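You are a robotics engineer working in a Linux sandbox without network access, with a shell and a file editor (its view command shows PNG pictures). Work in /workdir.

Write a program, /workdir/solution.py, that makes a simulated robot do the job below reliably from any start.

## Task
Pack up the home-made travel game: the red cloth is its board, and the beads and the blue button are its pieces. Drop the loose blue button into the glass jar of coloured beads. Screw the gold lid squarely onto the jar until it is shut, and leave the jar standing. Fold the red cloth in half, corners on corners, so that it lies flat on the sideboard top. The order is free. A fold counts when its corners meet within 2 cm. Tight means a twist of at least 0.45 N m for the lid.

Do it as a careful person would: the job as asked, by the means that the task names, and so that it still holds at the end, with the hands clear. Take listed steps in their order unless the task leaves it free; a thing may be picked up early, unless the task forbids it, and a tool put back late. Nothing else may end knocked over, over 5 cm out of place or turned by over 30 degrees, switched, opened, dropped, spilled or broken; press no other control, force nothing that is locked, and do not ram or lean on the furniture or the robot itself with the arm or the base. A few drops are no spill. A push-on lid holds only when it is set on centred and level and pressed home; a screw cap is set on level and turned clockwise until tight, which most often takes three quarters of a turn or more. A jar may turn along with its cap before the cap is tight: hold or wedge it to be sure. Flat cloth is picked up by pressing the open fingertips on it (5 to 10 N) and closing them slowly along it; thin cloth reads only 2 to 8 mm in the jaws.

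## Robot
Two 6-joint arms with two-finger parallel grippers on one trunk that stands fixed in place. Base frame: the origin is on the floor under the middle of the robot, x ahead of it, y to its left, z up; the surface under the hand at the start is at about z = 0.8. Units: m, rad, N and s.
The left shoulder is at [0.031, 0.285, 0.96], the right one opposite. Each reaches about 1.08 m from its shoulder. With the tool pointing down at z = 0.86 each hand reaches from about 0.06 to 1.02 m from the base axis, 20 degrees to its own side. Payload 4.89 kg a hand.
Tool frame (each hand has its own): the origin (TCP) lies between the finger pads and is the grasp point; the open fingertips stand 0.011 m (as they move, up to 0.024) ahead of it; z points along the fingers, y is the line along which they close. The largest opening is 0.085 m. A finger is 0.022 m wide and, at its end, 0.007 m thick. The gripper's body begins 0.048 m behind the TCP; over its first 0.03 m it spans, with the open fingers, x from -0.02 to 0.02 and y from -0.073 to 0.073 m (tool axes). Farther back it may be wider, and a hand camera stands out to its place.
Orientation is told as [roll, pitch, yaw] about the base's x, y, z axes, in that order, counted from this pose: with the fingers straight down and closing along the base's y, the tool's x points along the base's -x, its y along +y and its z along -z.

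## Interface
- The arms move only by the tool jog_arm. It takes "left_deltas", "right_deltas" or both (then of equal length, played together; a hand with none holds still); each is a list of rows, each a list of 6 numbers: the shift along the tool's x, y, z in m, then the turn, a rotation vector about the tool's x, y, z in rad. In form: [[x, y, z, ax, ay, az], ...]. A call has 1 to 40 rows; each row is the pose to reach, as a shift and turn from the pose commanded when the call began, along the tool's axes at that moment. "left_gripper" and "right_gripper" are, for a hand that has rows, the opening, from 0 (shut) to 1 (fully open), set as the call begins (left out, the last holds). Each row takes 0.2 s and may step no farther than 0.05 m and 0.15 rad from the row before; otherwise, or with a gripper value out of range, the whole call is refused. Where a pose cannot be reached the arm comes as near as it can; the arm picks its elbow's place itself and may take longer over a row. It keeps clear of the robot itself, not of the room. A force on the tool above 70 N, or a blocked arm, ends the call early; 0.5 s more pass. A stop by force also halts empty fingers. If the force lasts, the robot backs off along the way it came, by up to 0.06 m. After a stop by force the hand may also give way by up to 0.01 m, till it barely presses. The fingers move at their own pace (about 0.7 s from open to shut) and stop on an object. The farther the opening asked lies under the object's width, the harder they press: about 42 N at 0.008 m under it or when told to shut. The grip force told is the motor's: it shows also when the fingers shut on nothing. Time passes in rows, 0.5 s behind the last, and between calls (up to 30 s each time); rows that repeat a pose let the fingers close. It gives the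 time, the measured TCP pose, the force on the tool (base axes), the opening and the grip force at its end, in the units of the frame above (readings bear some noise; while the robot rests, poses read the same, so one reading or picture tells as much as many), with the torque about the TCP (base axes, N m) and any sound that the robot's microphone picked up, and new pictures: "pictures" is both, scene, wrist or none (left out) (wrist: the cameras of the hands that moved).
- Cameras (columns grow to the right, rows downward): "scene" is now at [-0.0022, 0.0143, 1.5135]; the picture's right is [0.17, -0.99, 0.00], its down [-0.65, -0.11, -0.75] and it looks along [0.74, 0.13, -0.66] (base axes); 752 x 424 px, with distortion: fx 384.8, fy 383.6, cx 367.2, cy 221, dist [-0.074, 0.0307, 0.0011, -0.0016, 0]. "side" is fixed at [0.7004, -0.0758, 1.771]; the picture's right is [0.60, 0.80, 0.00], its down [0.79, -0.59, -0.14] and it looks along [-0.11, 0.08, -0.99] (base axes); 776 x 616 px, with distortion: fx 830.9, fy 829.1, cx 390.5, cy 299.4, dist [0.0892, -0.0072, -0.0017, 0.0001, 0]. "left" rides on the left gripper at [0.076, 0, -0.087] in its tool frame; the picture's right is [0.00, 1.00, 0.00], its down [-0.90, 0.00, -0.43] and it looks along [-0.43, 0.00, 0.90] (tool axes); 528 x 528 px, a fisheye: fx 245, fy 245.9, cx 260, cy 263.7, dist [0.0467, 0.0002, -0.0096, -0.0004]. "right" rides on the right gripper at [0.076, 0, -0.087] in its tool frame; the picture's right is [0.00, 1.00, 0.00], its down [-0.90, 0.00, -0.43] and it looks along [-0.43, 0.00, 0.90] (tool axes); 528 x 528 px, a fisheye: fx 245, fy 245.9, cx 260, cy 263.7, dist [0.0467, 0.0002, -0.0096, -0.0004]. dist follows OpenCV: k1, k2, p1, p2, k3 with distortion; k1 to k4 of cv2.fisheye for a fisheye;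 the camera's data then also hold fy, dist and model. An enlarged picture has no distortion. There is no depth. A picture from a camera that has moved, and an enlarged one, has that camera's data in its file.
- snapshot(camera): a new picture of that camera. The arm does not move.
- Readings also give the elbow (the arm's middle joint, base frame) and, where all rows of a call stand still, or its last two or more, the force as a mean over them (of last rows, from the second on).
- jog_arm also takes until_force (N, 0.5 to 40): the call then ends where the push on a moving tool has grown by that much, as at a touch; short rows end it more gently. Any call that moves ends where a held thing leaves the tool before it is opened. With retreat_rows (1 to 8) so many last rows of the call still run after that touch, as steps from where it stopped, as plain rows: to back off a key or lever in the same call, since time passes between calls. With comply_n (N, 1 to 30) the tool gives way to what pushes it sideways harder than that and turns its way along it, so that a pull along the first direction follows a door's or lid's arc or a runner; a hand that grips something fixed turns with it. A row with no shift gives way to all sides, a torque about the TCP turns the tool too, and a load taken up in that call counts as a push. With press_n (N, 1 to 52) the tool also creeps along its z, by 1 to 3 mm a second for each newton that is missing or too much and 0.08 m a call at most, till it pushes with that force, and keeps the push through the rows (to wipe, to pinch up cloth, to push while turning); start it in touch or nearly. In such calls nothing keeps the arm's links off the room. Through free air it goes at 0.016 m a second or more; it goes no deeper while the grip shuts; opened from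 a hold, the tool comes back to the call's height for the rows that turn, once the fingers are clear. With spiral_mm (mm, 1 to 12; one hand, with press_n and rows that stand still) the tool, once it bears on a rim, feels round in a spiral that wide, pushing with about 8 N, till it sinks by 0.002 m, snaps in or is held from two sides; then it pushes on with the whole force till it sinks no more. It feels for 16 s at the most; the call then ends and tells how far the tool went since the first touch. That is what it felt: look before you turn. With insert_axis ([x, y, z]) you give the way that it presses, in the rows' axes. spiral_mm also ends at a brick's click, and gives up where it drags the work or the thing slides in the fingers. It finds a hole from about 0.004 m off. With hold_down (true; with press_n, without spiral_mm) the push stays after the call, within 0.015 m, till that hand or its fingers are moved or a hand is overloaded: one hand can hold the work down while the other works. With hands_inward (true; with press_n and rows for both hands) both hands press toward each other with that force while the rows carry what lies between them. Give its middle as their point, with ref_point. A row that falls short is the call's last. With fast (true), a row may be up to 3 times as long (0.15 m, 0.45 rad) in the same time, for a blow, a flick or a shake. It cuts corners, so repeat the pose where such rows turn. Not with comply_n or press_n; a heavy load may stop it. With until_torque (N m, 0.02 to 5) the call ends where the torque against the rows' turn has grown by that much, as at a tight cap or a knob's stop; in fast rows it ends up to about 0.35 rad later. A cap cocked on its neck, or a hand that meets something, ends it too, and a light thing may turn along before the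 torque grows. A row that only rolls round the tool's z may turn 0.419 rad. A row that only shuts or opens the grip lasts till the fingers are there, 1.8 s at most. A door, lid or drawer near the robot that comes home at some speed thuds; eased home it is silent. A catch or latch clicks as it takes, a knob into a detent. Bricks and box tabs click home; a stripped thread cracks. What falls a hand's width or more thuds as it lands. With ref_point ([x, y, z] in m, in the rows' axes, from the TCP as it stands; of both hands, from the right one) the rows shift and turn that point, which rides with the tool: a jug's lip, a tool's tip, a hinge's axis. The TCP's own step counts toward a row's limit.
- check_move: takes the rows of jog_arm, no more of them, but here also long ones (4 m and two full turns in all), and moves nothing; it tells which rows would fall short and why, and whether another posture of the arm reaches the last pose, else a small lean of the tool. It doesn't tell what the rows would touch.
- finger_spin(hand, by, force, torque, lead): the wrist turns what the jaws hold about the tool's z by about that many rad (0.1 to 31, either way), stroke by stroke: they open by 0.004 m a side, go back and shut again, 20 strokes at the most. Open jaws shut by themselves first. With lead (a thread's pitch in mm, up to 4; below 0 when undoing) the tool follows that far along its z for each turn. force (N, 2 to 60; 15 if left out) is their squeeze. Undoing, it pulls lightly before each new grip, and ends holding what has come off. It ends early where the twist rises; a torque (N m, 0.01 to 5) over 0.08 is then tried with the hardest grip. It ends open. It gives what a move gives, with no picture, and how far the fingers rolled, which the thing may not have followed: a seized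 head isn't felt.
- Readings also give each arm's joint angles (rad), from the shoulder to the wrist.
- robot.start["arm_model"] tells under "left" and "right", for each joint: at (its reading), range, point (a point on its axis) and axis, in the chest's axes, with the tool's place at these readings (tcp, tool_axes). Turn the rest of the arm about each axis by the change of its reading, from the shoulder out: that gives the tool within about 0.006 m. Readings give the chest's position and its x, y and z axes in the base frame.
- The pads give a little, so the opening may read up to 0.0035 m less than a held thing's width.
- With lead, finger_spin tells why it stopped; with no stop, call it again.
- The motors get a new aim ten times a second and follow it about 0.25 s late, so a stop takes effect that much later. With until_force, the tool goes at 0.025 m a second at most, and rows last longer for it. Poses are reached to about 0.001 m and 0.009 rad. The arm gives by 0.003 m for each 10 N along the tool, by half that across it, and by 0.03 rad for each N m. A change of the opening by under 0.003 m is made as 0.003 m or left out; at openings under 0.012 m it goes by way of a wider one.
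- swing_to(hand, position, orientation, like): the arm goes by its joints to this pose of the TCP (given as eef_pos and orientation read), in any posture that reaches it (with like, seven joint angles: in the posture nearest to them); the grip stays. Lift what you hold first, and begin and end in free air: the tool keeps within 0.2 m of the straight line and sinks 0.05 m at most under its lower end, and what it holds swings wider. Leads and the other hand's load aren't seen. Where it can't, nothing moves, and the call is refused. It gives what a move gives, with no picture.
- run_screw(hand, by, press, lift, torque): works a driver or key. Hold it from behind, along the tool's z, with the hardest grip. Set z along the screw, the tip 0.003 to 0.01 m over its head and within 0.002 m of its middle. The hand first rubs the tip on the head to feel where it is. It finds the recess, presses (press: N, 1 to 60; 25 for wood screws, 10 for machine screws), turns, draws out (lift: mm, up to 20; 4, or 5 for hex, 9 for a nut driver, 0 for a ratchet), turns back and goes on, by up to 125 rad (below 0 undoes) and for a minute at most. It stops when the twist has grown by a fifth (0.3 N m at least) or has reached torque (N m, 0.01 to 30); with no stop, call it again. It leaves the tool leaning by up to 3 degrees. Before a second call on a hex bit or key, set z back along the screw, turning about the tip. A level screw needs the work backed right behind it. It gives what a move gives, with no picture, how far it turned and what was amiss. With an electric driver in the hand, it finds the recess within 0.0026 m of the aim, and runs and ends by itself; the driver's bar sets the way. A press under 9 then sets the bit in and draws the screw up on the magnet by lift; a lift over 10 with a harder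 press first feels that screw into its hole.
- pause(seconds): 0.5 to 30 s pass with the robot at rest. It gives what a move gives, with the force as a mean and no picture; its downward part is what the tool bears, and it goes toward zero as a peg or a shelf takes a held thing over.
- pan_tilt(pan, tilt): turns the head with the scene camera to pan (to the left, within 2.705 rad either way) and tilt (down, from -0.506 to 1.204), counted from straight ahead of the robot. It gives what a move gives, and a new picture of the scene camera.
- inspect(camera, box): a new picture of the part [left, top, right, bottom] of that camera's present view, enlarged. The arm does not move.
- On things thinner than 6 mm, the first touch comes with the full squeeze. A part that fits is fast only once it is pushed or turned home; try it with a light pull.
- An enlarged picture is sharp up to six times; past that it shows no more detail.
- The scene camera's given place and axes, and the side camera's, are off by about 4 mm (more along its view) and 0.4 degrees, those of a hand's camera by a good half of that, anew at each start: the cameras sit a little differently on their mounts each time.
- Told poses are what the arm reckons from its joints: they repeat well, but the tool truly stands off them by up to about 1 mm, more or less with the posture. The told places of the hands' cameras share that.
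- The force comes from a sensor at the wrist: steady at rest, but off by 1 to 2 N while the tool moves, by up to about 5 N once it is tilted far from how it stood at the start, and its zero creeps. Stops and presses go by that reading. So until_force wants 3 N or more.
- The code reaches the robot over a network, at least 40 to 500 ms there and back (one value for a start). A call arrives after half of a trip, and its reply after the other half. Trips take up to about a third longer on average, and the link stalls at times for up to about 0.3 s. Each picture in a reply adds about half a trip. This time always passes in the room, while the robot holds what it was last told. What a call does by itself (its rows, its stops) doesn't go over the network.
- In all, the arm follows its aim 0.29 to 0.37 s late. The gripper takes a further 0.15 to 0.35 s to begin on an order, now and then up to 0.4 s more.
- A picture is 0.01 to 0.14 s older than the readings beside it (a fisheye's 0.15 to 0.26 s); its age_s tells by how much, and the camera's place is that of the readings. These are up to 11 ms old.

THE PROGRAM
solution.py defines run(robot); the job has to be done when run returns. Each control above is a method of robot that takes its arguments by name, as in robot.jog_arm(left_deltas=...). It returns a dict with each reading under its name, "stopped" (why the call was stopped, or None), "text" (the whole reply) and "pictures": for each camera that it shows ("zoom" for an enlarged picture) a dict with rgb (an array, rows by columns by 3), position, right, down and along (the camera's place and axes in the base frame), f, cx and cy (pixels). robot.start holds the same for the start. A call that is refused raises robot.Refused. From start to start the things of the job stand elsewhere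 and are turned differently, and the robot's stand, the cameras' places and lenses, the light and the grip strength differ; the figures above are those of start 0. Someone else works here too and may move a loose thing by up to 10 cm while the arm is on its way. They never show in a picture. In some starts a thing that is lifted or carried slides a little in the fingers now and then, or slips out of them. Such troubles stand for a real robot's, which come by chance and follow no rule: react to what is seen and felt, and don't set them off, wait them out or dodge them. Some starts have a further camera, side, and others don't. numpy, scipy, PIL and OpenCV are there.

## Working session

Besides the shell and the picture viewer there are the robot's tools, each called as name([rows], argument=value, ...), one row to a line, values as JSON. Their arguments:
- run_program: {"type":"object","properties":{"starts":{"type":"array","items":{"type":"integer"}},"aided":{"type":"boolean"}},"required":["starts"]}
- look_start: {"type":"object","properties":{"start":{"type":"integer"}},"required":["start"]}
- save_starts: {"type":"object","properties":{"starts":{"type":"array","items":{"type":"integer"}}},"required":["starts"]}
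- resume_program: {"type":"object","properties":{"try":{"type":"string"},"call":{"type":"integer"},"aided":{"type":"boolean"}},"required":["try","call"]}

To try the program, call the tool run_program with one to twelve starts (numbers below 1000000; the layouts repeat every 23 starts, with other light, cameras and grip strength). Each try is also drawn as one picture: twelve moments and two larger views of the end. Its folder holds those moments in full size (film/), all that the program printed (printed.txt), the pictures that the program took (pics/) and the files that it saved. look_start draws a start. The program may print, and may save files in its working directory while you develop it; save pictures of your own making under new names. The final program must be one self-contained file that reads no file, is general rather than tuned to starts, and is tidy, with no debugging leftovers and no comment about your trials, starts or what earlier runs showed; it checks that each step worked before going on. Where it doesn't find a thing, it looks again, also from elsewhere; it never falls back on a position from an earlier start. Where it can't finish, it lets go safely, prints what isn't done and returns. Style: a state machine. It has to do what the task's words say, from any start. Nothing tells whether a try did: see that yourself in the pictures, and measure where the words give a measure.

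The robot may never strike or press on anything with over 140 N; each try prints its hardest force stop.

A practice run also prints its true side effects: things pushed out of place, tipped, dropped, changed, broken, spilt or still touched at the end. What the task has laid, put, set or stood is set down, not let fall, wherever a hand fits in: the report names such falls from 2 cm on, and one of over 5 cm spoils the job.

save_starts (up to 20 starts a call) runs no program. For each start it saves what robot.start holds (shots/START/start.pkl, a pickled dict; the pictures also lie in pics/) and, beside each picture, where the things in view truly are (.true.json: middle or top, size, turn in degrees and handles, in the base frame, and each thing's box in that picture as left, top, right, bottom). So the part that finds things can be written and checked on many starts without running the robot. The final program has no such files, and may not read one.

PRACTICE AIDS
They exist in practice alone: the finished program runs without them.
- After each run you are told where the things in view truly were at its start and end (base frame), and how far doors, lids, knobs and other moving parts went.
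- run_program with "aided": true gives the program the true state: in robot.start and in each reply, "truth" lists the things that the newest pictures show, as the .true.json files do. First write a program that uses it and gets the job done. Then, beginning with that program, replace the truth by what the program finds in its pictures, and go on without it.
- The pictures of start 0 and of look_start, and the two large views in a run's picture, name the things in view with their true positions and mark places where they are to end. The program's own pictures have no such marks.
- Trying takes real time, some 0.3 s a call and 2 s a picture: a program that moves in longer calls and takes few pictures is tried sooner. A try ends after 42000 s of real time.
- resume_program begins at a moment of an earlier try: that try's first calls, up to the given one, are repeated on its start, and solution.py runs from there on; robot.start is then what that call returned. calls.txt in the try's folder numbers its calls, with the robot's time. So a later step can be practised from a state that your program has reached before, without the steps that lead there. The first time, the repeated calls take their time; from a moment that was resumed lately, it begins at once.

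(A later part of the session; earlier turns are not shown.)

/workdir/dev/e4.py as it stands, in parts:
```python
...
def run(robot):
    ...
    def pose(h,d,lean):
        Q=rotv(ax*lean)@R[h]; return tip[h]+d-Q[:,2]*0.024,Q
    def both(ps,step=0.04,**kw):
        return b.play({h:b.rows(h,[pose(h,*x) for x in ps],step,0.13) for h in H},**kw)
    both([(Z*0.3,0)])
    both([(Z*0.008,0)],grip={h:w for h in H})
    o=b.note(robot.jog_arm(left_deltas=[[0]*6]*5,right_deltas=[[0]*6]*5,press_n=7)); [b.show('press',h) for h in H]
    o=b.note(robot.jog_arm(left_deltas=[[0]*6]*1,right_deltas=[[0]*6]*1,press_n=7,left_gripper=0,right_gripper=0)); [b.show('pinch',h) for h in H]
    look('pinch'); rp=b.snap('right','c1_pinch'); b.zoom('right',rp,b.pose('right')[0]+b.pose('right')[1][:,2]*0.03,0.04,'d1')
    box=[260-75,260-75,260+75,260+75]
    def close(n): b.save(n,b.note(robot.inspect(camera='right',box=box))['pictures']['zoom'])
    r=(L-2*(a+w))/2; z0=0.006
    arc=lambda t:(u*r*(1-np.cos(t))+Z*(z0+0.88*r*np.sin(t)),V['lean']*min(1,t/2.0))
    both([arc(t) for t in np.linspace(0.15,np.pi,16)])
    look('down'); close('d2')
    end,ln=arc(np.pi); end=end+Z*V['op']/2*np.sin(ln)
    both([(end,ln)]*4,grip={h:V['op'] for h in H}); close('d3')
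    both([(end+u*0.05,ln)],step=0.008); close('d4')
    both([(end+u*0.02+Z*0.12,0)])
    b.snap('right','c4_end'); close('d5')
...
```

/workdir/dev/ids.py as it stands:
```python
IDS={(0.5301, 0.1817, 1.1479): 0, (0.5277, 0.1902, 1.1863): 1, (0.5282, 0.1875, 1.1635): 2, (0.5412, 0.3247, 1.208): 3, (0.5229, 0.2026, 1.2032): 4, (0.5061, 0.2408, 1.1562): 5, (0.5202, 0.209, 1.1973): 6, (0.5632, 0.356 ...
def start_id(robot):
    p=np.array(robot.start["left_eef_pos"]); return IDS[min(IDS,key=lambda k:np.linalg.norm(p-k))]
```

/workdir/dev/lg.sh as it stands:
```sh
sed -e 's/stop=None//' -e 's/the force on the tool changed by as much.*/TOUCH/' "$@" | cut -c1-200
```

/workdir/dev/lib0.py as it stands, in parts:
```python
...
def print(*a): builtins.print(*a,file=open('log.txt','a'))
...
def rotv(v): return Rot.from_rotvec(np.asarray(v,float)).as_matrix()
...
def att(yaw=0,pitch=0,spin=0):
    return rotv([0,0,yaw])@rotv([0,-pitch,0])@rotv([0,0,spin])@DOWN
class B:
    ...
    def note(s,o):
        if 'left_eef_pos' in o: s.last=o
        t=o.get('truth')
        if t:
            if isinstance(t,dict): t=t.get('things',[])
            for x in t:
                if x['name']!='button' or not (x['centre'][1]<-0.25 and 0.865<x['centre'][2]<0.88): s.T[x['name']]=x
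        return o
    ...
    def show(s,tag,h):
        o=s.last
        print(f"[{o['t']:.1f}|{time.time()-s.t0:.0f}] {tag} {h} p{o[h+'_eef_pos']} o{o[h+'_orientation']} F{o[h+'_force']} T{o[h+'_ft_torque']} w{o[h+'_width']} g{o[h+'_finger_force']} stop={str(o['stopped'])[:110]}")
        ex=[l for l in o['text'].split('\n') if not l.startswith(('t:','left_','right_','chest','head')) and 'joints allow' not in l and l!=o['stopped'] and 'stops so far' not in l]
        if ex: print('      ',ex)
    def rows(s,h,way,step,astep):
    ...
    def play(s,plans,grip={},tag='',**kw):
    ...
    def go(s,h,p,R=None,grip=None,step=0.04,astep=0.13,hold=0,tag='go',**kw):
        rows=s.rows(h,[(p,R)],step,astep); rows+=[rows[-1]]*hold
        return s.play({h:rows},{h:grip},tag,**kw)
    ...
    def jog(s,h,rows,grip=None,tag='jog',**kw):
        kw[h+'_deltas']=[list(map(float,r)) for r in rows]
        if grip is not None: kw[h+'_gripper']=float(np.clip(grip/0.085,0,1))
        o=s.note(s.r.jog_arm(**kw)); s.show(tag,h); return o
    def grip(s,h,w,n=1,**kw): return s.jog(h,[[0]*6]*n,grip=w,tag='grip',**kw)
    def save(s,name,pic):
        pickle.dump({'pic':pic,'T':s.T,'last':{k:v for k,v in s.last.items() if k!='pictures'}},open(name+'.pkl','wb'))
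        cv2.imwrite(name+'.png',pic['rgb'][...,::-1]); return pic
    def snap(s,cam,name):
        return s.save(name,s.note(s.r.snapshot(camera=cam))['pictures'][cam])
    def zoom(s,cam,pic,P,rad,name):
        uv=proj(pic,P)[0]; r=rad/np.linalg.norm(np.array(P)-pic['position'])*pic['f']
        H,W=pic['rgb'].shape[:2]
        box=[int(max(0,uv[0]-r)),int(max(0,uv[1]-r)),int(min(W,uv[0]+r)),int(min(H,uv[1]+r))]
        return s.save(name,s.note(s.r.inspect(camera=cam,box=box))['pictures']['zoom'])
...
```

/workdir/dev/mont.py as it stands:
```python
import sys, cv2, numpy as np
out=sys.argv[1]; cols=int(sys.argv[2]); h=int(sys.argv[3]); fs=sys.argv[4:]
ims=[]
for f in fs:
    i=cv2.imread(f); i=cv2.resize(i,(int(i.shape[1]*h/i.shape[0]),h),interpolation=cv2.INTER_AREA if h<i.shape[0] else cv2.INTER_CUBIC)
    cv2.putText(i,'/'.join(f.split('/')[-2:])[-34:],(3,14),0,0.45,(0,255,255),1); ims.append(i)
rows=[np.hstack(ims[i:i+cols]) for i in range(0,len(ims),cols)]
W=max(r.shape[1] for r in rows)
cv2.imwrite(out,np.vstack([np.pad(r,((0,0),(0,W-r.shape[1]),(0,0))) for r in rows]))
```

View /workdir/dev/m.png

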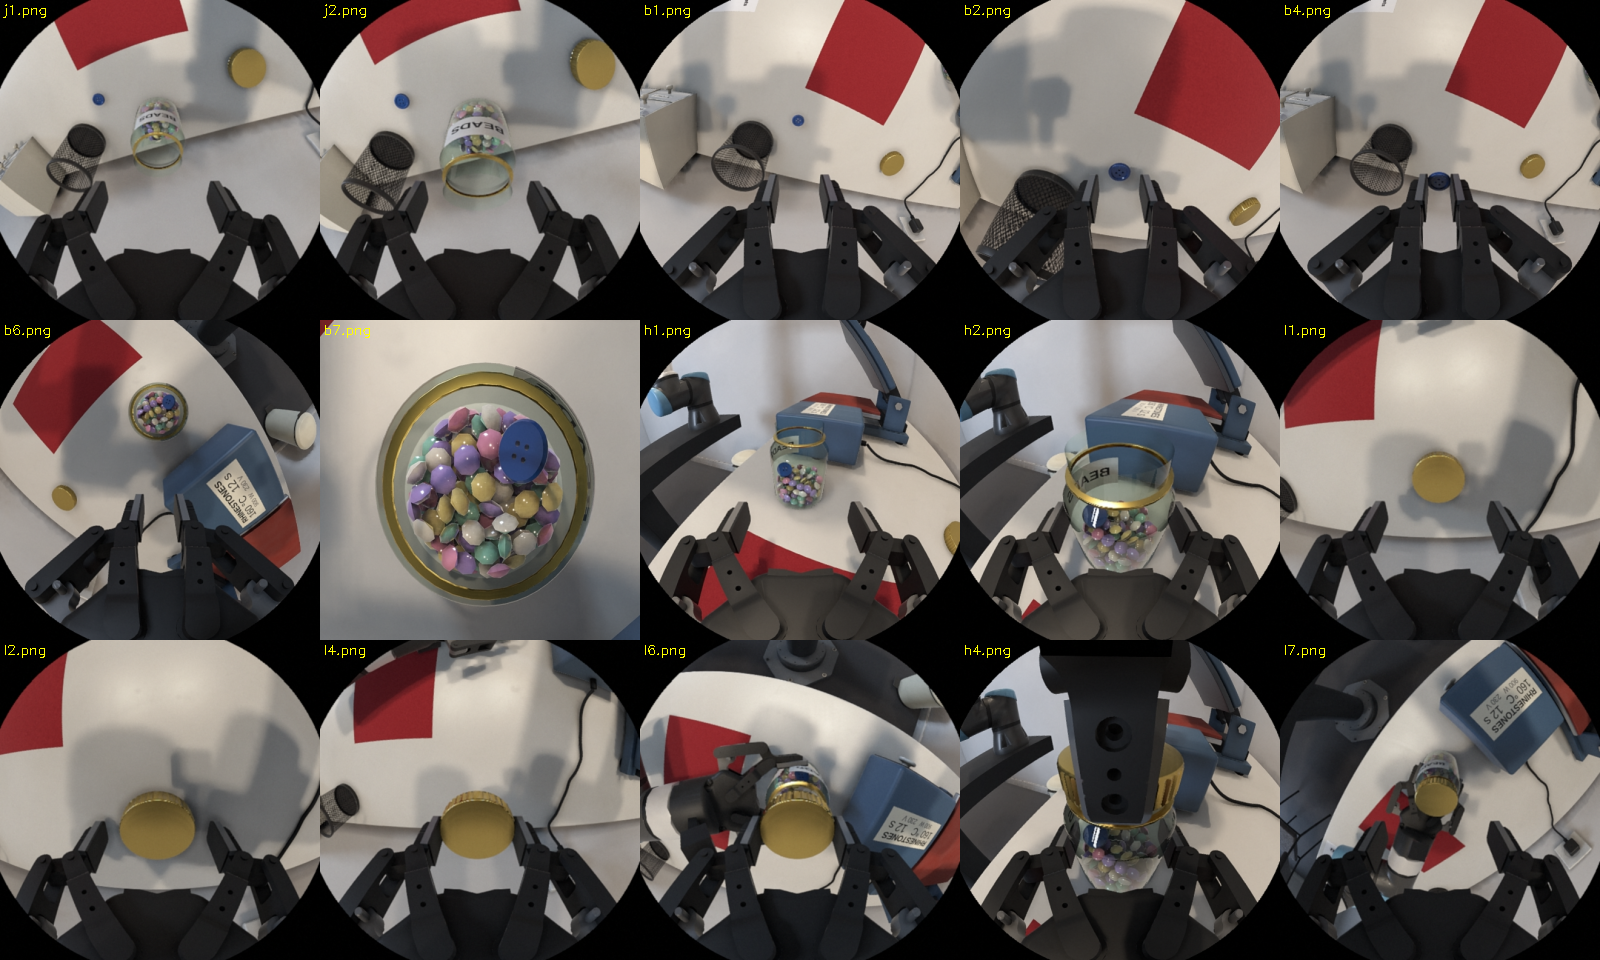

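```bash
cd /workdir/dev; grep -n -E " (81.1|82.6) s" ../runs/008_start1/calls.txt; cat > e6.py <<'E'
def run(robot):
    b=B(robot); T=b.T; Z=np.array([0,0,1.]); k=[0]
    sc=b.snap('scene','s0')
    def look(tag):
        b.snap('left','l_'+tag)
        print('   ',tag,[(n,T[n]['centre'],T[n].get('yaw'),T[n].get('tilt')) for n in ('bead jar','lid') if n in T])
    spot=np.array([0.6005,0.16,0]); h='right'
    b.go('left',spot+Z*0.98,att(1.9))
    p,R=b.pose(h); hz=R[:,2]*[1,1,0]
    b.grip(h,0.085); b.go(h,spot+Z*0.836-hz*0.008,R,step=0.004); b.grip(h,0)
    h='left'; R=att(1.9)
    for off in (0.006,0.004,0.0025,0.0015):
        d=R[:,0]*off
        b.go(h,spot+d+Z*0.936,R); b.go(h,spot+d+Z*0.9,R,step=0.002,until_force=3); look(f'off{off}')
    b.grip(h,0.069); look('released')
    b.go(h,spot+Z*0.9208,R,hold=2); b.grip(h,0); b.show('holder','right')
    for i in range(8):
        o=b.jog(h,[[0,0,0,0,0,0.1*j] for j in (1,2,3,4,5,6,7,7,7)],press_n=6,until_torque=0.25); b.show('holder','right')
        if o['stopped']: break
    look('snug')
    for i in range(30):
        o=b.jog(h,[[0,0,0,0,0,0.025]]*3); print('      holder',o['right_ft_torque'],o['right_force'])
        if o['left_ft_torque'][2]>1.6: break
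    look('tight')
    b.grip(h,0.069); p,R=b.pose(h); b.go(h,p+Z*0.1,R); look('off')
    b.grip('right',0.085); p,R=b.pose('right'); b.go('right',p-R[:,2]*0.1,R)
    az=np.arctan2(R[1,2],R[0,2]); b.go('right',p-R[:,2]*0.2+Z*0.15,att(az,0,np.pi)); b.go('right',[0.55,-0.2,1.1],att(0)); b.go('left',[0.6,0.1,1.1],att(-1.5))
    C=np.array(T['red patch']['own_corners']); ctr=C.mean(0)
    near=(C[0]+C[3])/2; far=(C[1]+C[2])/2; L=np.linalg.norm(far-near); u=(far-near)/L; yaw=np.arctan2(u[1],u[0]); v=np.cross(Z,u)
    def look(tag):
        k[0]+=1
        b.save(f'd{k[0]}_{tag}',b.note(robot.inspect(camera='right',box=[160,185,360,335]))['pictures']['zoom'])
        t=T['red patch']; print('CL',tag,t['own_corners'],t['top_z'],t['lies_open'])
    w,a=0.016,0.004; ins=0.014; u=-u
    tip={'right':C[1]+u*(a+w/2)+v*ins,'left':C[2]+u*(a+w/2)-v*ins}
    R={'right':att(yaw+np.pi/2,0.05),'left':att(yaw-np.pi/2,-0.1)}
    H=('left','right'); ax=np.cross(Z,u)
    def pose(h,d,lean):
        Q=rotv(ax*lean)@R[h]; return tip[h]+d-Q[:,2]*0.024,Q
    def both(ps,step=0.04,**kw):
        return b.play({h:b.rows(h,[pose(h,*x) for x in ps],step,0.13) for h in H},**kw)
    both([(Z*0.22,0)])
    both([(Z*0.008,0)],grip={h:w for h in H})
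    o=b.note(robot.jog_arm(left_deltas=[[0]*6]*5,right_deltas=[[0]*6]*5,press_n=7))
    o=b.note(robot.jog_arm(left_deltas=[[0]*6]*1,right_deltas=[[0]*6]*1,press_n=7,left_gripper=0,right_gripper=0)); [b.show('pinch',h) for h in H]
    r=(L-w-a-0.005)/2; z0=0.005
    arc=lambda t:(u*r*(1-np.cos(t))+Z*(z0+0.88*r*np.sin(t)),0.8*min(1,t/2.0))
    both([arc(t) for t in np.linspace(0.15,np.pi,16)])
    look('down')
    end,ln=arc(np.pi); 
    both([(end+Z*0.005,ln)]*3,grip={h:0.014 for h in H}); look('open')
    both([(end+Z*0.035+u*0.03,ln)],step=0.01); look('away')
    both([(end+Z*0.03-u*0.006,0)],grip={h:0 for h in H})
    both([(end+Z*0.006-u*0.003,0)],step=0.01)
    o=b.note(robot.jog_arm(left_deltas=[[0]*6]*5,right_deltas=[[0]*6]*5,press_n=5)); look('pat')
    both([(end+Z*0.04-u*0.003,0)],step=0.02); look('patted')
    both([(end+Z*0.04-u*0.108,0),(end+Z*0.006-u*0.108,0)],step=0.02)
    o=b.note(robot.jog_arm(left_deltas=[[0]*6]*5,right_deltas=[[0]*6]*5,press_n=5))
    both([(end+Z*0.04-u*0.108,0),(end+Z*0.07-u*0.055,0)],step=0.02); look('creased')
E
cat lib0.py ids.py e6.py > ../solution.py
```

```text
53:53 81.1 s jog_arm
55:55 82.6 s jog_arm
```

resume_program(try="008_start1", call=53, aided=true)

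```text
start 1: the program ran to its end; ended at 208 s after 82 calls; force stops 0; side effects: bead jar/cap on the floor; bead jar was pushed out of place; picture: runs/009_start1/film.png
truly, at the start (base frame, m): button middle [0.847, -0.107, 0.802], turned -113.0 degrees; bead jar middle [0.914, -0.029, 0.854], turned -109.0 degrees; red patch middle [0.67, -0.02, 0.8], its own corners [[0.539, -0.096, 0.8], [0.789, -0.114, 0.8], [0.801, 0.056, 0.8], [0.551, 0.073, 0.8]], 100% lying open; sideboard top top [0.72, 0.15, 0.8], turned -90.0 degrees; press dial middle [0.511, 0.29, 0.85], turned to 0.0 degrees (shut 0.0, open 270.0); heart pattern middle [0.585, -0.38, 0.8], its own corners [[0.475, -0.235, 0.8], [0.485, -0.532, 0.8], [0.695, -0.525, 0.8], [0.685, -0.228, 0.8]], 100% lying open; press power key middle [0.518, 0.355, 0.832], slid to -0.0 (shut 0.0, open 0.002); press platen middle [0.687, 0.57, 1.048], turned to 55.0 degrees (shut 0.0, open 55.0)
truly, at the end (base frame, m): button middle [0.579, 0.164, 0.837], turned -73.0 degrees; bead jar middle [0.6, 0.162, 0.854], turned -117.0 degrees; red patch middle [0.606, -0.052, 0.802], its own corners [[0.481, -0.036, 0.8], [0.552, -0.089, 0.803], [0.667, 0.01, 0.8], [0.613, 0.071, 0.8]], 65% lying open; sideboard top top [0.72, 0.15, 0.8], turned -90.0 degrees; press dial middle [0.511, 0.29, 0.85], turned to 0.0 degrees (shut 0.0, open 270.0); top sideboard drawer middle [0.646, 0.15, 0.627], slid to 0.0 (shut 0.0, open 0.408); heart pattern middle [0.585, -0.38, 0.8], its own corners [[0.475, -0.235, 0.8], [0.485, -0.532, 0.8], [0.695, -0.525, 0.8], [0.685, -0.228, 0.8]], 100% lying open; pen pot middle [0.91, -0.18, 0.849], turned -90.0 degrees; press power key middle [0.518, 0.355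, 0.832], slid to -0.0 (shut 0.0, open 0.002); heat press cord middle [0.858, 0.303, 0.813]; small buttons drawer middle [0.901, -0.359, 0.885], slid to 0.0 (shut 0.0, open 0.09); small stones drawer middle [0.901, -0.359, 0.822], slid to 0.0 (shut 0.0, open 0.09); heat press plug middle [0.988, 0.28, 0.9], turned -90.0 degrees; heat press middle [0.673, 0.485, 0.867], turned -90.0 degrees; trimmings box middle [0.905, -0.41, 0.864], turned -90.0 degrees
truly, parts that move: press dial turns from 0 (shut) to 270 (open) degrees: 0 at the start, 0 to 0 on the way, 0 at the end; press power key slides from 0 (shut) to 2 (open) mm: -0 at the start, -0 to -0 on the way, -0 at the end; press platen turns from 0 (shut) to 55 (open) degrees: 55 at the start, 55 to 55 on the way, 55 at the end; small buttons drawer slides from 0 (shut) to 90 (open) mm: 0 at the start, 0 to 0 on the way, 0 at the end; small stones drawer slides from 0 (shut) to 90 (open) mm: 0 at the start, 0 to 0 on the way, 0 at the end; small thread drawer slides from 0 (shut) to 90 (open) mm: 0 at the start, 0 to 0 on the way, 0 at the end; top sideboard drawer slides from 0 (shut) to 408 (open) mm: 0 at the start, 0 to 0 on the way, 0 at the end; small spares drawer slides from 0 (shut) to 90 (open) mm: 0 at the start, 0 to 0 on the way, 0 at the end
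```

```bash
cd /workdir/runs/009*; sh ../../dev/lg.sh log.txt | sed -e 's/^\[[^]]*\]//' -e 's/ w0.0612 g.*[0-9] *$//' -e 's/holder right p.*F\[/   H F[/' | awk '/ off \[/{print; f=1} !f||/^CL|pinch/' | grep -v "^      holder"; grep "^      holder" log.txt | awk 'NR%3==0'; python3 /workdir/dev/mont.py /workdir/dev/m.png 3 330 d*.png
```

```text
 go left p[0.6006, 0.1599, 0.9803] o[-0.002, -0.002, 1.895] F[-0.2, 0.5, -0.5] T[-0.06, -0.04, -0.03]
 grip right p[0.6014, 0.1571, 0.845] o[-0.01, 1.328, -1.23] F[1.4, 2.3, -1.9] T[0.14, 0.21, 0.37] w0.0852 g0.2 
 go right p[0.6026, 0.1529, 0.8357] o[-0.012, 1.328, -1.232] F[1.2, 1.7, -1.9] T[0.16, 0.22, 0.33] w0.0852 g0.1 
 grip right p[0.6026, 0.1527, 0.8358] o[-0.01, 1.328, -1.239] F[1.6, 2.0, -2.1] T[0.18, 0.27, 0.35] w0.0704 g40.1 
 go left p[0.6021, 0.1543, 0.9358] o[-0.002, -0.002, 1.904] F[0.0, -0.2, -0.3] T[0.02, 0.0, 0.0]
 go left p[0.6022, 0.1541, 0.9294] o[-0.002, -0.002, 1.904] F[0.2, 0.2, 0.5] T[-0.03, 0.0, 0.0] w0.0612 g40.7 stop=stopped in row 5 (left hand): TOUCH
    off0.006 [('bead jar', [0.6, 0.16, 0.854], -110.0, 0), ('lid', [0.602, 0.154, 0.916], 19.0, 0)]
 go left p[0.6017, 0.1566, 0.9362] o[0.0, 0.007, 1.902] F[0.4, 0.0, -0.5] T[0.0, 0.04, -0.02]
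 go left p[0.6016, 0.1568, 0.9296] o[0.0, 0.007, 1.902] F[0.4, 0.8, 0.4] T[-0.12, 0.06, 0.0] w0.0612 g40.2 stop=stopped in row 6 (left hand): TOUCH
    off0.004 [('bead jar', [0.6, 0.16, 0.854], -110.0, 0), ('lid', [0.601, 0.156, 0.916], 19.0, 1)]
 go left p[0.6015, 0.1573, 0.9362] o[-0.002, -0.002, 1.896] F[0.4, 0.3, 0.4] T[-0.03, 0.05, -0.02]
 go left p[0.6013, 0.157, 0.9294] o[0.0, -0.002, 1.894] F[0.1, -0.2, 0.7] T[0.04, 0.0, 0.01] w0.0612 g41.0 stop=stopped in row 6 (left hand): TOUCH
    off0.0025 [('bead jar', [0.6, 0.16, 0.854], -110.0, 0), ('lid', [0.601, 0.157, 0.916], 19.0, 0)]
 go left p[0.601, 0.159, 0.9361] o[-0.001, -0.002, 1.904] F[-0.5, 0.1, 0.1] T[-0.01, -0.08, -0.02]
 go left p[0.6011, 0.1587, 0.9293] o[0.0, -0.002, 1.902] F[-0.4, 0.3, 0.9] T[-0.03, -0.02, 0.01] w0.0612 g40.5 stop=stopped in row 6 (left hand): TOUCH
    off0.0015 [('bead jar', [0.6, 0.16, 0.854], -110.0, 0), ('lid', [0.601, 0.158, 0.916], 19.0, 0)]
 grip left p[0.6011, 0.1587, 0.9294] o[-0.001, -0.002, 1.902] F[-0.3, 0.0, 0.5] T[-0.01, -0.05, 0.01] w0.0692 g0.0 
       ['heard: thud']
    released [('bead jar', [0.6, 0.16, 0.854], -110.0, 0), ('lid', [0.413, 0.136, 0.578], -39.0, 125)]
 go left p[0.601, 0.1603, 0.9211] o[-0.001, -0.002, 1.902] F[-0.1, 0.3, 0.6] T[-0.02, -0.02, 0.0] w0.0692 g0.0 
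 grip left p[0.6009, 0.1601, 0.9213] o[0.007, -0.004, 1.902] F[-0.8, -0.4, 0.6] T[0.04, -0.05, -0.06] w0.0544 g40.0 
    H F[1.7, 1.4, -1.6] T[0.22, 0.2, 0.37] w0.0704 g40.0 
 jog left p[0.601, 0.1605, 0.9213] o[0.009, -0.003, 1.88] F[-0.9, 1.3, 0.3] T[0.04, 0.0, -0.26] w0.054 g40.0 stop=stopped in row 2 (left hand): the torque grew by the amount asked; the comma
    H F[2.0, 1.2, -1.9] T[0.19, 0.25, 0.58] w0.0696 g37.5 stop=stopped in row 2 (left hand): the torque grew by the amount asked; t
    snug [('bead jar', [0.6, 0.161, 0.854], -113.0, 0), ('lid', [0.413, 0.136, 0.578], -39.0, 125)]
 jog left p[0.6011, 0.1601, 0.9213] o[0.007, -0.004, 1.876] F[0.7, -1.2, -0.2] T[0.02, 0.06, 0.28] w0.054 g38.9 
 jog left p[0.6012, 0.1598, 0.9213] o[0.007, -0.001, 1.864] F[1.3, -1.6, -0.6] T[0.02, 0.1, 0.55] w0.054 g38.8 
 jog left p[0.6014, 0.1596, 0.9213] o[0.007, -0.002, 1.843] F[0.8, -1.5, -0.5] T[-0.03, 0.01, 0.81] w0.054 g38.2 
 jog left p[0.6016, 0.1596, 0.9214] o[0.008, -0.002, 1.823] F[-0.3, -1.0, -0.3] T[-0.06, -0.08, 1.01] w0.054 g38.5 
 jog left p[0.6014, 0.1599, 0.9215] o[0.011, 0.0, 1.808] F[-0.3, -2.1, -0.1] T[-0.06, -0.07, 1.23] w0.054 g39.0 
 jog left p[0.601, 0.1595, 0.9217] o[0.019, -0.003, 1.787] F[-0.1, -1.8, -0.3] T[-0.03, 0.35, 1.39] w0.054 g39.6 
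 jog left p[0.6011, 0.1603, 0.9216] o[0.003, -0.002, 1.752] F[0.0, 0.9, -0.1] T[0.11, -0.12, 1.28] w0.0544 g40.7 
 jog left p[0.6008, 0.1603, 0.9214] o[0.012, -0.002, 1.733] F[-0.2, -0.2, -0.7] T[0.01, 0.0, 1.36] w0.0548 g40.7 
 jog left p[0.6011, 0.1606, 0.9212] o[0.004, -0.005, 1.703] F[0.0, 2.8, -0.1] T[0.04, -0.03, 1.16] w0.0548 g40.5 
 jog left p[0.6013, 0.1607, 0.9212] o[0.007, 0.0, 1.675] F[-1.2, 2.3, 0.3] T[0.12, -0.31, 1.03] w0.0552 g40.4 
 jog left p[0.6012, 0.1602, 0.9211] o[0.005, 0.0, 1.648] F[-1.2, 1.0, 0.6] T[0.1, -0.05, 0.93] w0.0552 g40.8 
 jog left p[0.6013, 0.1602, 0.9213] o[0.005, 0.0, 1.63] F[-0.4, -1.1, 0.4] T[0.02, -0.03, 1.13] w0.0552 g41.0 
 jog left p[0.6012, 0.1607, 0.9212] o[0.005, -0.002, 1.594] F[-0.8, 1.7, 0.0] T[0.09, 0.05, 0.93] w0.0552 g40.8 
 jog left p[0.6011, 0.1604, 0.9212] o[0.005, -0.002, 1.564] F[-1.0, 1.8, 0.6] T[-0.01, 0.04, 0.66] w0.0552 g41.2 
 jog left p[0.6011, 0.1603, 0.9213] o[0.005, -0.002, 1.55] F[0.0, -0.5, 0.6] T[-0.01, 0.04, 0.95] w0.0552 g40.9 
 jog left p[0.6008, 0.1601, 0.9213] o[0.004, -0.002, 1.515] F[-0.5, -0.5, 0.1] T[0.06, -0.02, 0.63] w0.0548 g40.9 
 jog left p[0.6007, 0.1603, 0.9213] o[0.003, -0.001, 1.487] F[0.0, 1.8, 0.1] T[-0.12, 0.07, 0.52] w0.0548 g40.9 
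 jog left p[0.6007, 0.1603, 0.9214] o[0.004, -0.002, 1.466] F[-0.1, -1.1, 0.1] T[0.13, 0.0, 0.74] w0.0544 g40.1 
 jog left p[0.6004, 0.1603, 0.9215] o[0.005, 0.0, 1.43] F[-1.3, -1.2, -0.5] T[0.09, 0.05, 0.18] w0.054 g38.3 
 jog left p[0.6008, 0.1601, 0.9216] o[0.007, 0.0, 1.408] F[-2.6, -2.1, 0.3] T[0.11, 0.08, 0.5] w0.054 g38.2 
 jog left p[0.6005, 0.16, 0.9216] o[0.005, 0.0, 1.386] F[-1.4, -1.1, 0.0] T[0.05, -0.04, 0.47] w0.0536 g37.3 
 jog left p[0.6003, 0.1596, 0.9215] o[0.005, 0.002, 1.363] F[-1.8, -1.3, 0.2] T[0.06, -0.06, 0.44] w0.0532 g36.4 
 jog left p[0.6008, 0.1594, 0.9216] o[0.007, 0.003, 1.344] F[-2.6, -1.7, 0.2] T[-0.08, 0.02, 0.85] w0.0532 g35.8 
 jog left p[0.6007, 0.1598, 0.9217] o[0.005, 0.007, 1.332] F[-0.8, -3.0, 0.2] T[-0.15, -0.01, 1.01] w0.0536 g36.3 
 jog left p[0.6008, 0.1591, 0.9219] o[0.01, 0.0, 1.312] F[-0.9, -2.8, 2.2] T[-0.03, 0.13, 1.37] w0.0536 g36.8 
 jog left p[0.6011, 0.1596, 0.9217] o[0.007, 0.003, 1.284] F[-0.8, -2.7, 0.0] T[-0.01, -0.16, 1.17] w0.054 g38.6 
 jog left p[0.6006, 0.1598, 0.922] o[0.012, 0.002, 1.267] F[-1.3, -2.6, 2.3] T[0.18, 0.11, 1.42] w0.054 g39.1 
 jog left p[0.6008, 0.1605, 0.9217] o[0.002, 0.002, 1.232] F[-0.7, 0.5, 1.1] T[-0.02, -0.25, 1.12] w0.0544 g40.7 
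 jog left p[0.6008, 0.1605, 0.9218] o[0.005, 0.002, 1.213] F[0.5, -0.2, -0.4] T[-0.03, 0.03, 1.34] w0.0544 g40.9 
 jog left p[0.601, 0.1609, 0.9218] o[0.003, 0.0, 1.184] F[0.9, 1.6, -0.5] T[0.11, -0.06, 1.13] w0.0548 g41.1 
    tight [('bead jar', [0.601, 0.159, 0.854], -119.0, 0), ('lid', [0.413, 0.136, 0.578], -39.0, 125)]
 grip left p[0.6012, 0.1599, 0.9215] o[0.004, 0.0, 1.146] F[0.2, -0.1, 0.4] T[0.02, 0.01, -0.02] w0.0692 g0.0 
 go left p[0.6013, 0.1597, 1.0214] o[0.004, 0.0, 1.148] F[-0.4, -0.3, 0.0] T[0.05, -0.05, -0.03] w0.0692 g0.0 
    off [('bead jar', [0.6, 0.163, 0.854], -117.0, 1), ('lid', [0.413, 0.136, 0.578], -39.0, 125)]
 pinch left p[0.7877, 0.0405, 0.8251] o[0.002, 0.098, -1.641] F[-0.3, -0.1, 5.1] T[0.0, 0.04, -0.01] w0.0 g32.7 
 pinch right p[0.7778, -0.0986, 0.8248] o[-0.004, -0.051, 1.499] F[-1.1, 0.1, 7.8] T[-0.12, -0.01, 0.03] w0.0008 g41.0 
CL down [[0.486, -0.037, 0.8], [0.558, -0.097, 0.808], [0.668, 0.009, 0.801], [0.616, 0.072, 0.8]] 0.817 0.65
CL open [[0.483, -0.037, 0.8], [0.556, -0.091, 0.81], [0.667, 0.009, 0.801], [0.613, 0.072, 0.8]] 0.817 0.66
CL away [[0.481, -0.036, 0.8], [0.551, -0.089, 0.81], [0.666, 0.008, 0.8], [0.613, 0.071, 0.8]] 0.816 0.66
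CL pat [[0.481, -0.036, 0.8], [0.55, -0.091, 0.801], [0.667, 0.008, 0.8], [0.613, 0.071, 0.8]] 0.817 0.65
CL patted [[0.481, -0.036, 0.8], [0.551, -0.09, 0.803], [0.667, 0.008, 0.8], [0.613, 0.071, 0.8]] 0.816 0.66
CL creased [[0.481, -0.036, 0.8], [0.552, -0.089, 0.803], [0.667, 0.01, 0.8], [0.613, 0.071, 0.8]] 0.819 0.65
      holder [0.07, 0.2, -0.43] [1.1, 3.5, -2.1]
      holder [0.33, -0.53, -1.06] [2.1, 5.3, 7.0]
      holder [0.3, 0.29, -0.83] [1.9, -0.9, -2.1]
      holder [0.07, 0.23, -0.9] [1.3, 2.4, -1.8]
      holder [0.17, 0.28, -0.66] [1.8, 1.6, -2.3]
      holder [0.16, 0.23, -0.47] [1.4, 1.5, -2.1]
      holder [0.13, 0.25, -0.19] [2.9, 2.6, -1.4]
      holder [-0.06, 0.27, -0.76] [2.6, 5.0, -1.6]
      holder [0.18, -0.07, -1.09] [1.7, 4.9, 5.3]
      holder [0.29, 0.2, -0.87] [0.2, -0.4, -2.0]
```

View /workdir/dev/m.png

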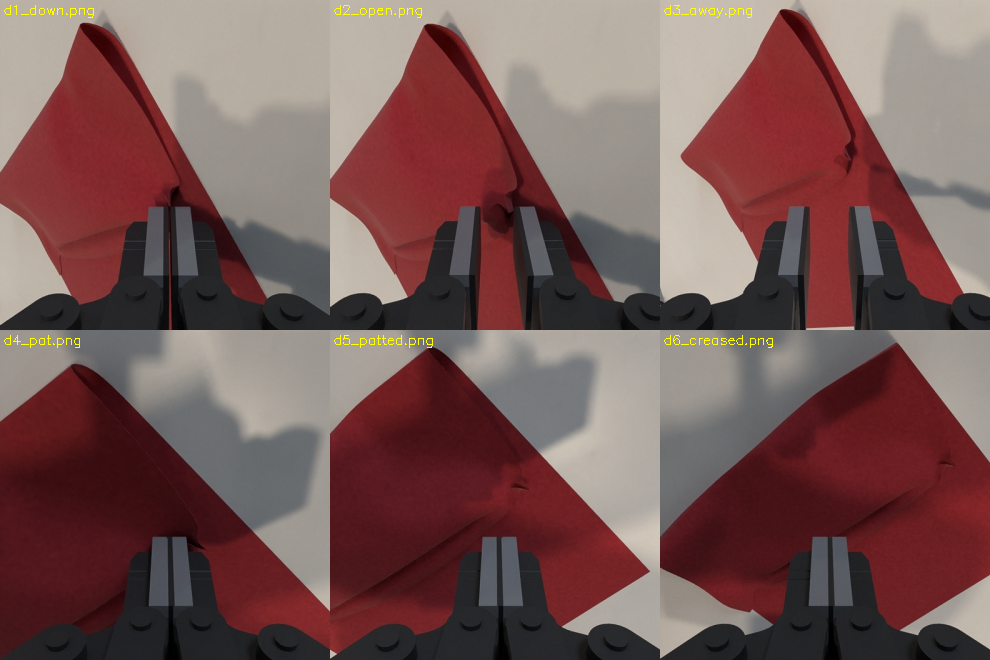

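```bash
cd /workdir/dev; python3 - <<'E'
s=open('e6.py').read()
a=s.index("    for off in"); c=s.index("    b.grip(h,0.069); look('released')")
s=s[:a]+'''    for off in (0.005,0.003,-0.002):
        d=(R[:,0]+R[:,1]*np.sign(off-0.004))*off*0.707
        b.go(h,b.pose(h)[0]*[1,1,0]+Z*0.936,R,step=0.005); b.go(h,spot+d+Z*0.936,R); b.go(h,spot+d+Z*0.9,R,step=0.002,until_force=3)
        b.jog(h,[[0]*6]*3,press_n=8,spiral_mm=6); look(f'off{off}')
    if b.pose(h)[0][2]>0.924: return
'''+s[c:]
s=s.replace("range(30)","range(16)").replace("w,a=0.016,0.004; ins=0.014","w,a=0.02,0.004; ins=0.013").replace("att(yaw-np.pi/2,-0.1)","att(yaw-np.pi/2,0.0)").replace("att(yaw+np.pi/2,0.05)","att(yaw+np.pi/2,0.0)")
open('e6.py','w').write(s)
E
cat lib0.py ids.py e6.py > ../solution.py
```

```text
(no output)
```

resume_program(try="008_start1", call=53, aided=true)

```text
start 1: the program ran to its end; ended at 225 s after 77 calls; force stops 0; side effects: bead jar was pushed out of place; picture: runs/010_start1/film.png
truly, at the start (base frame, m): button middle [0.847, -0.107, 0.802], turned -113.0 degrees; bead jar middle [0.914, -0.029, 0.854], turned -109.0 degrees; red patch middle [0.67, -0.02, 0.8], its own corners [[0.539, -0.096, 0.8], [0.789, -0.114, 0.8], [0.801, 0.056, 0.8], [0.551, 0.073, 0.8]], 100% lying open; sideboard top top [0.72, 0.15, 0.8], turned -90.0 degrees; press dial middle [0.511, 0.29, 0.85], turned to 0.0 degrees (shut 0.0, open 270.0); heart pattern middle [0.585, -0.38, 0.8], its own corners [[0.475, -0.235, 0.8], [0.485, -0.532, 0.8], [0.695, -0.525, 0.8], [0.685, -0.228, 0.8]], 100% lying open; press power key middle [0.518, 0.355, 0.832], slid to -0.0 (shut 0.0, open 0.002); press platen middle [0.687, 0.57, 1.048], turned to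 55.0 degrees (shut 0.0, open 55.0)
truly, at the end (base frame, m): button middle [0.58, 0.16, 0.834], turned -63.0 degrees; bead jar middle [0.6, 0.16, 0.854], turned -115.0 degrees; red patch middle [0.6, -0.013, 0.802], its own corners [[0.55, -0.097, 0.8], [0.558, -0.097, 0.811], [0.559, 0.071, 0.813], [0.554, 0.073, 0.8]], 47% lying open; sideboard top top [0.72, 0.15, 0.8], turned -90.0 degrees; lid middle [0.6, 0.16, 0.904], turned 107.0 degrees; press dial middle [0.511, 0.29, 0.85], turned to 0.0 degrees (shut 0.0, open 270.0); top sideboard drawer middle [0.646, 0.15, 0.627], slid to 0.0 (shut 0.0, open 0.408); heart pattern middle [0.585, -0.38, 0.8], its own corners [[0.475, -0.235, 0.8], [0.485, -0.532, 0.8], [0.695, -0.525, 0.8], [0.685, -0.228, 0.8]], 100% lying open; pen pot middle [0.91, -0.18, 0.849], turned -90.0 degrees; press power key middle [0.518, 0.355, 0.832], slid to -0.0 (shut 0.0, open 0.002); heat press cord middle [0.858, 0.303, 0.813]; pot lid middle [0.874, -0.347, 0.83], turned -90.0 degrees; small buttons drawer middle [0.901, -0.359, 0.885], slid to 0.0 (shut 0.0, open 0.09); small stones drawer middle [0.901, -0.359, 0.822], slid to 0.0 (shut 0.0, open 0.09); heat press plug middle [0.988, 0.28, 0.9], turned -90.0 degrees; heat press middle [0.673, 0.485, 0.867], turned -90.0 degrees
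truly, parts that move: press dial turns from 0 (shut) to 270 (open) degrees: 0 at the start, 0 to 0 on the way, 0 at the end; press power key slides from 0 (shut) to 2 (open) mm: -0 at the start, -0 to -0 on the way, -0 at the end; press platen turns from 0 (shut) to 55 (open) degrees: 55 at the start, 55 to 55 on the way, 55 at the end; top sideboard drawer slides from 0 (shut) to 408 (open) mm: 0 at the start, 0 to 0 on the way, 0 at the end; middle sideboard drawer slides from 0 (shut) to 408 (open) mm: 0 at the start, 0 to 0 on the way, 0 at the end; small buttons drawer slides from 0 (shut) to 90 (open) mm: 0 at the start, 0 to 0 on the way, 0 at the end; small stones drawer slides from 0 (shut) to 90 (open) mm: 0 at the start, 0 to 0 on the way, 0 at the end; small thread drawer slides from 0 (shut) to 90 (open) mm: 0 at the start, 0 to 0 on the way, 0 at the end
```

```bash
cd /workdir/runs/010*; sh ../../dev/lg.sh log.txt | tail -n +5| sed -e 's/^\[\([0-9]*\)[^]]*\]/\1/' -e 's/ w0.0612 g[0-9.]*//' -e 's/holder right p.*F\[/   H F[/' -e 's/, /,/g'| awk '/ off \[/{print; f=1} !f||/^CL|pinch/' | grep -v -E "^      holder|  H F|go left.*,0.93[0-9]*\] o";  python3 /workdir/dev/mont.py /workdir/dev/m.png 3 300 d*.png
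```

```text
95 go left p[0.5983,0.1557,0.9296] o[-0.002,-0.002,1.904] F[0.2,0.1,-0.3] T[0.02,0.01,0.0] stop=stopped in row 6 (left hand): TOUCH
104 jog left p[0.6009,0.1591,0.9209] o[0.004,0.009,1.894] F[-0.4,1.0,0.6] T[-0.09,-0.12,0.0] stop=stopped in row 3 (left hand): it sank and bears again,or is held from tw
       ['the left tool went since the first touch: [0.0026,0.0034,-0.0082]']
    off0.005 [('bead jar',[0.601,0.159,0.854],-111.0,1),('lid',[0.601,0.159,0.907],18.0,1)]
109 go left p[0.6036,0.159,0.9297] o[0.0,0.0,1.901] F[-0.2,-0.5,0.5] T[0.07,-0.04,-0.01] stop=stopped in row 5 (left hand): TOUCH
116 jog left p[0.6008,0.158,0.9212] o[-0.004,0.003,1.871] F[0.0,1.1,1.0] T[-0.05,-0.06,0.0] stop=stopped in row 3 (left hand): it sank and bears again,or is held from two
       ['the left tool went since the first touch: [-0.0027,-0.001,-0.0083]']
    off0.003 [('bead jar',[0.601,0.159,0.854],-112.0,1),('lid',[0.601,0.158,0.907],17.0,1)]
121 go left p[0.5987,0.1606,0.9298] o[-0.005,0.001,1.906] F[0.1,-0.5,0.8] T[0.05,-0.01,0.0] stop=stopped in row 6 (left hand): TOUCH
127 jog left p[0.6007,0.1604,0.9209] o[0.007,0.002,1.896] F[-0.4,-0.4,1.1] T[0.05,-0.11,-0.01] stop=stopped in row 3 (left hand): it sank and bears again,or is held from
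       ['the left tool went since the first touch: [0.002,-0.0002,-0.0087]']
    off-0.002 [('bead jar',[0.6,0.16,0.854],-113.0,0),('lid',[0.601,0.16,0.907],18.0,0)]
129 grip left p[0.6008,0.1604,0.9209] o[0.007,0.002,1.896] F[-0.3,-0.4,-0.1] T[0.06,-0.05,0.0] w0.0692 g0.1 
    released [('bead jar',[0.6,0.16,0.854],-113.0,0),('lid',[0.601,0.16,0.907],18.0,0)]
131 go left p[0.6006,0.1604,0.9209] o[-0.002,0.003,1.895] F[-0.3,-0.8,0.4] T[0.12,-0.05,-0.01] w0.0692 g0.1 
133 grip left p[0.6006,0.1603,0.9211] o[-0.002,0.003,1.895] F[-0.1,-0.5,0.9] T[0.1,-0.02,-0.01] 
136 jog left p[0.6005,0.16,0.9205] o[-0.004,0.002,1.204] F[-1.0,0.3,4.5] T[0.05,0.01,0.05] 
138 jog left p[0.6005,0.1599,0.9201] o[-0.002,0.0,0.499] F[-1.1,0.4,7.0] T[0.0,0.09,0.0] 
141 jog left p[0.6005,0.16,0.9196] o[-0.003,-0.002,-0.197] F[-0.5,0.2,4.8] T[-0.01,0.08,0.05] 
144 jog left p[0.6007,0.1599,0.9193] o[-0.002,-0.004,-0.901] F[-1.3,0.5,7.9] T[-0.08,0.36,0.05] 
147 jog left p[0.6009,0.16,0.9188] o[-0.004,-0.003,-1.597] F[-0.8,0.4,4.6] T[0.01,0.21,0.05] 
149 jog left p[0.601,0.1601,0.9183] o[-0.002,-0.002,-2.3] F[-1.1,0.6,4.5] T[0.01,0.06,0.0] 
151 jog left p[0.6008,0.1604,0.9182] o[-0.003,0.0,-2.501] F[-0.7,0.6,-0.3] T[0.07,0.05,-0.42] stop=stopped in row 4 (left hand): the torque grew by the amount asked; the 
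    snug [('bead jar',[0.6,0.16,0.854],-113.0,0),('lid',[0.6,0.16,0.904],126.0,0)]
153 jog left p[0.601,0.1603,0.9182] o[-0.003,0.0,-2.508] F[0.8,-0.5,-0.3] T[0.01,0.04,-0.03] 
154 jog left p[0.6013,0.1599,0.9182] o[-0.002,0.0,-2.524] F[1.2,-1.5,-0.1] T[-0.07,0.04,0.38] 
156 jog left p[0.6014,0.1598,0.9182] o[-0.002,0.0,-2.546] F[1.2,-1.2,0.1] T[-0.01,0.04,0.42] 
157 jog left p[0.6015,0.1596,0.9182] o[0.0,0.0,-2.569] F[0.0,-0.9,0.1] T[-0.01,-0.09,0.46] 
159 jog left p[0.6015,0.1595,0.9182] o[0.0,0.0,-2.588] F[-0.1,-1.4,0.2] T[-0.05,-0.11,0.49] 
160 jog left p[0.6016,0.1594,0.9182] o[0.0,0.0,-2.616] F[0.1,-1.9,-0.4] T[0.08,-0.07,0.55] 
162 jog left p[0.6015,0.1597,0.9183] o[0.004,-0.002,-2.644] F[0.8,-3.2,0.0] T[-0.03,-0.02,0.6] 
163 jog left p[0.6016,0.1596,0.9182] o[0.002,-0.002,-2.664] F[0.4,-3.8,-0.3] T[0.02,-0.06,0.64] 
165 jog left p[0.6012,0.1595,0.9182] o[0.002,0.0,-2.689] F[2.7,-3.6,0.0] T[0.0,-0.06,0.67] 
166 jog left p[0.6015,0.1595,0.9182] o[0.002,0.0,-2.714] F[0.9,-3.4,0.8] T[-0.1,-0.02,0.72] 
168 jog left p[0.6017,0.159,0.9181] o[-0.002,0.0,-2.735] F[0.7,-3.0,-0.3] T[-0.08,-0.04,0.75] 
169 jog left p[0.6016,0.1594,0.9182] o[0.001,0.0,-2.754] F[0.7,-3.0,-0.4] T[-0.16,-0.04,0.79] 
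171 jog left p[0.6016,0.1595,0.9181] o[0.002,0.0,-2.782] F[0.9,-4.6,-0.2] T[-0.14,-0.06,0.81] 
172 jog left p[0.6015,0.1599,0.9182] o[0.002,-0.002,-2.812] F[0.1,-2.3,-0.3] T[0.08,-0.05,0.73] 
174 jog left p[0.6015,0.1598,0.9181] o[0.0,-0.002,-2.836] F[1.4,-1.3,0.1] T[-0.07,0.03,0.8] 
175 jog left p[0.6017,0.1596,0.9181] o[0.002,-0.002,-2.855] F[0.3,-1.5,0.9] T[0.06,-0.04,0.82] 
    tight [('bead jar',[0.601,0.159,0.854],-117.0,0),('lid',[0.601,0.159,0.904],106.0,0)]
177 grip left p[0.6012,0.1594,0.9181] o[-0.004,0.0,-2.883] F[0.2,-0.2,0.4] T[0.04,0.02,-0.02] w0.0692 g0.0 
179 go left p[0.6009,0.1605,1.018] o[-0.002,0.0,-2.883] F[-0.1,0.0,-0.4] T[0.01,-0.02,-0.04] w0.0692 g0.0 
    off [('bead jar',[0.6,0.161,0.854],-115.0,0),('lid',[0.6,0.161,0.904],107.0,0)]
200 pinch left p[0.787,0.045,0.8243] o[0.002,0.0,-1.639] F[-0.8,0.2,5.8] T[0.02,-0.02,0.0] w0.0016 g41.0 
200 pinch right p[0.7764,-0.099,0.8243] o[0.0,-0.005,1.508] F[-1.1,-0.2,7.7] T[0.0,-0.08,0.01] w0.0016 g41.1 
CL down [[0.551,-0.097,0.8],[0.558,-0.097,0.807],[0.569,0.071,0.807],[0.56,0.073,0.8]] 0.81 0.47
CL open [[0.551,-0.098,0.8],[0.558,-0.098,0.814],[0.566,0.07,0.813],[0.558,0.072,0.8]] 0.816 0.47
CL away [[0.55,-0.097,0.8],[0.556,-0.097,0.814],[0.558,0.071,0.813],[0.554,0.073,0.8]] 0.816 0.48
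CL pat [[0.55,-0.097,0.8],[0.556,-0.097,0.802],[0.56,0.071,0.809],[0.553,0.073,0.8]] 0.812 0.48
CL patted [[0.55,-0.097,0.8],[0.558,-0.097,0.811],[0.559,0.071,0.813],[0.554,0.073,0.8]] 0.816 0.48
CL creased [[0.55,-0.097,0.8],[0.558,-0.097,0.811],[0.559,0.071,0.813],[0.554,0.073,0.8]] 0.816 0.47
```

View /workdir/dev/m.png

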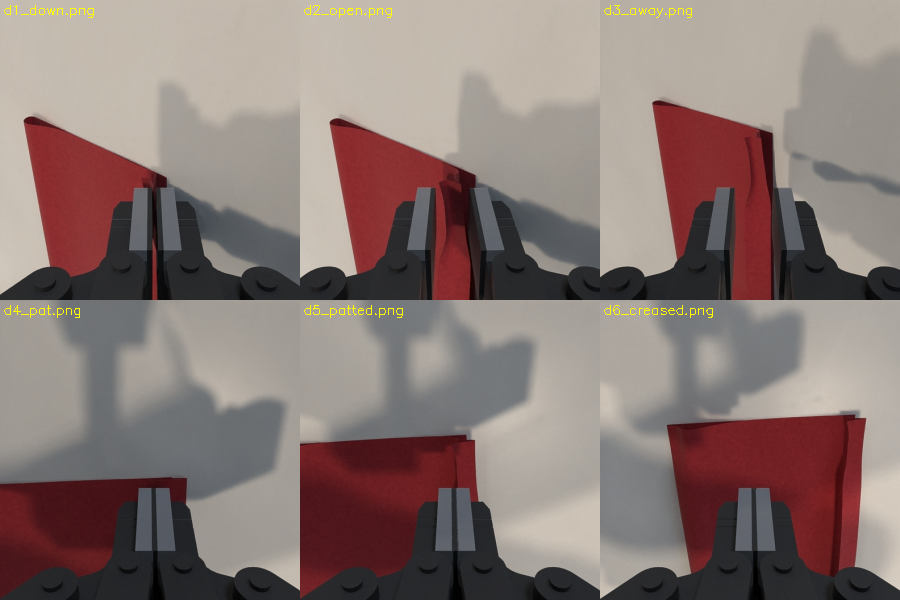

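```bash
cd /workdir/dev; python3 - <<'E'
s=open('e4.py').read()
s=s[s.index('def run'):]
s='''VAR={1:dict(dirn=-1,lean=0,w=0.018,a=0.002,z0=0.004),
     24:dict(dirn=-1,lean=0.5,w=0.026,a=-0.012,z0=0.005),
     13:dict(dirn=-1,lean=0.8,w=0.024,a=-0.014,z0=0.006),
     21:dict(dirn=-1,lean=0.0,w=0.03,a=-0.012,z0=0.004),
     5:dict(dirn=-1,lean=0.8,w=0.02,a=-0.013,z0=0.006)}
'''+s
s=s.replace("press_n=7","press_n=9").replace("r=(L-2*(a+w))/2; z0=0.006","r=(L-(a+w)-0.005)/2; z0=V['z0']")
a=s.index("    end,ln=arc"); 
s=s[:a]+'''    end,ln=arc(np.pi)
    both([(end+Z*0.007*np.sin(ln),ln)]*3,grip={h:0.018 for h in H})
    both([(end+(Z*np.cos(ln)+u*np.sin(ln))*0.045,ln)],step=0.01); close('d3')
    look('end')
    for l in log: print('CL',*l)
'''
s=s.replace("b.zoom('right',rp,b.pose('right')[0]+b.pose('right')[1][:,2]*0.03,0.04,'d1')","b.zoom('right',rp,b.pose('right')[0]+b.pose('right')[1][:,2]*0.025,0.025,'d1')").replace("260-75,260-75,260+75,260+75","210,225,310,325")
open('e7.py','w').write(s)
E
cat lib0.py ids.py e7.py > ../solution.py
```

```text
(no output)
```

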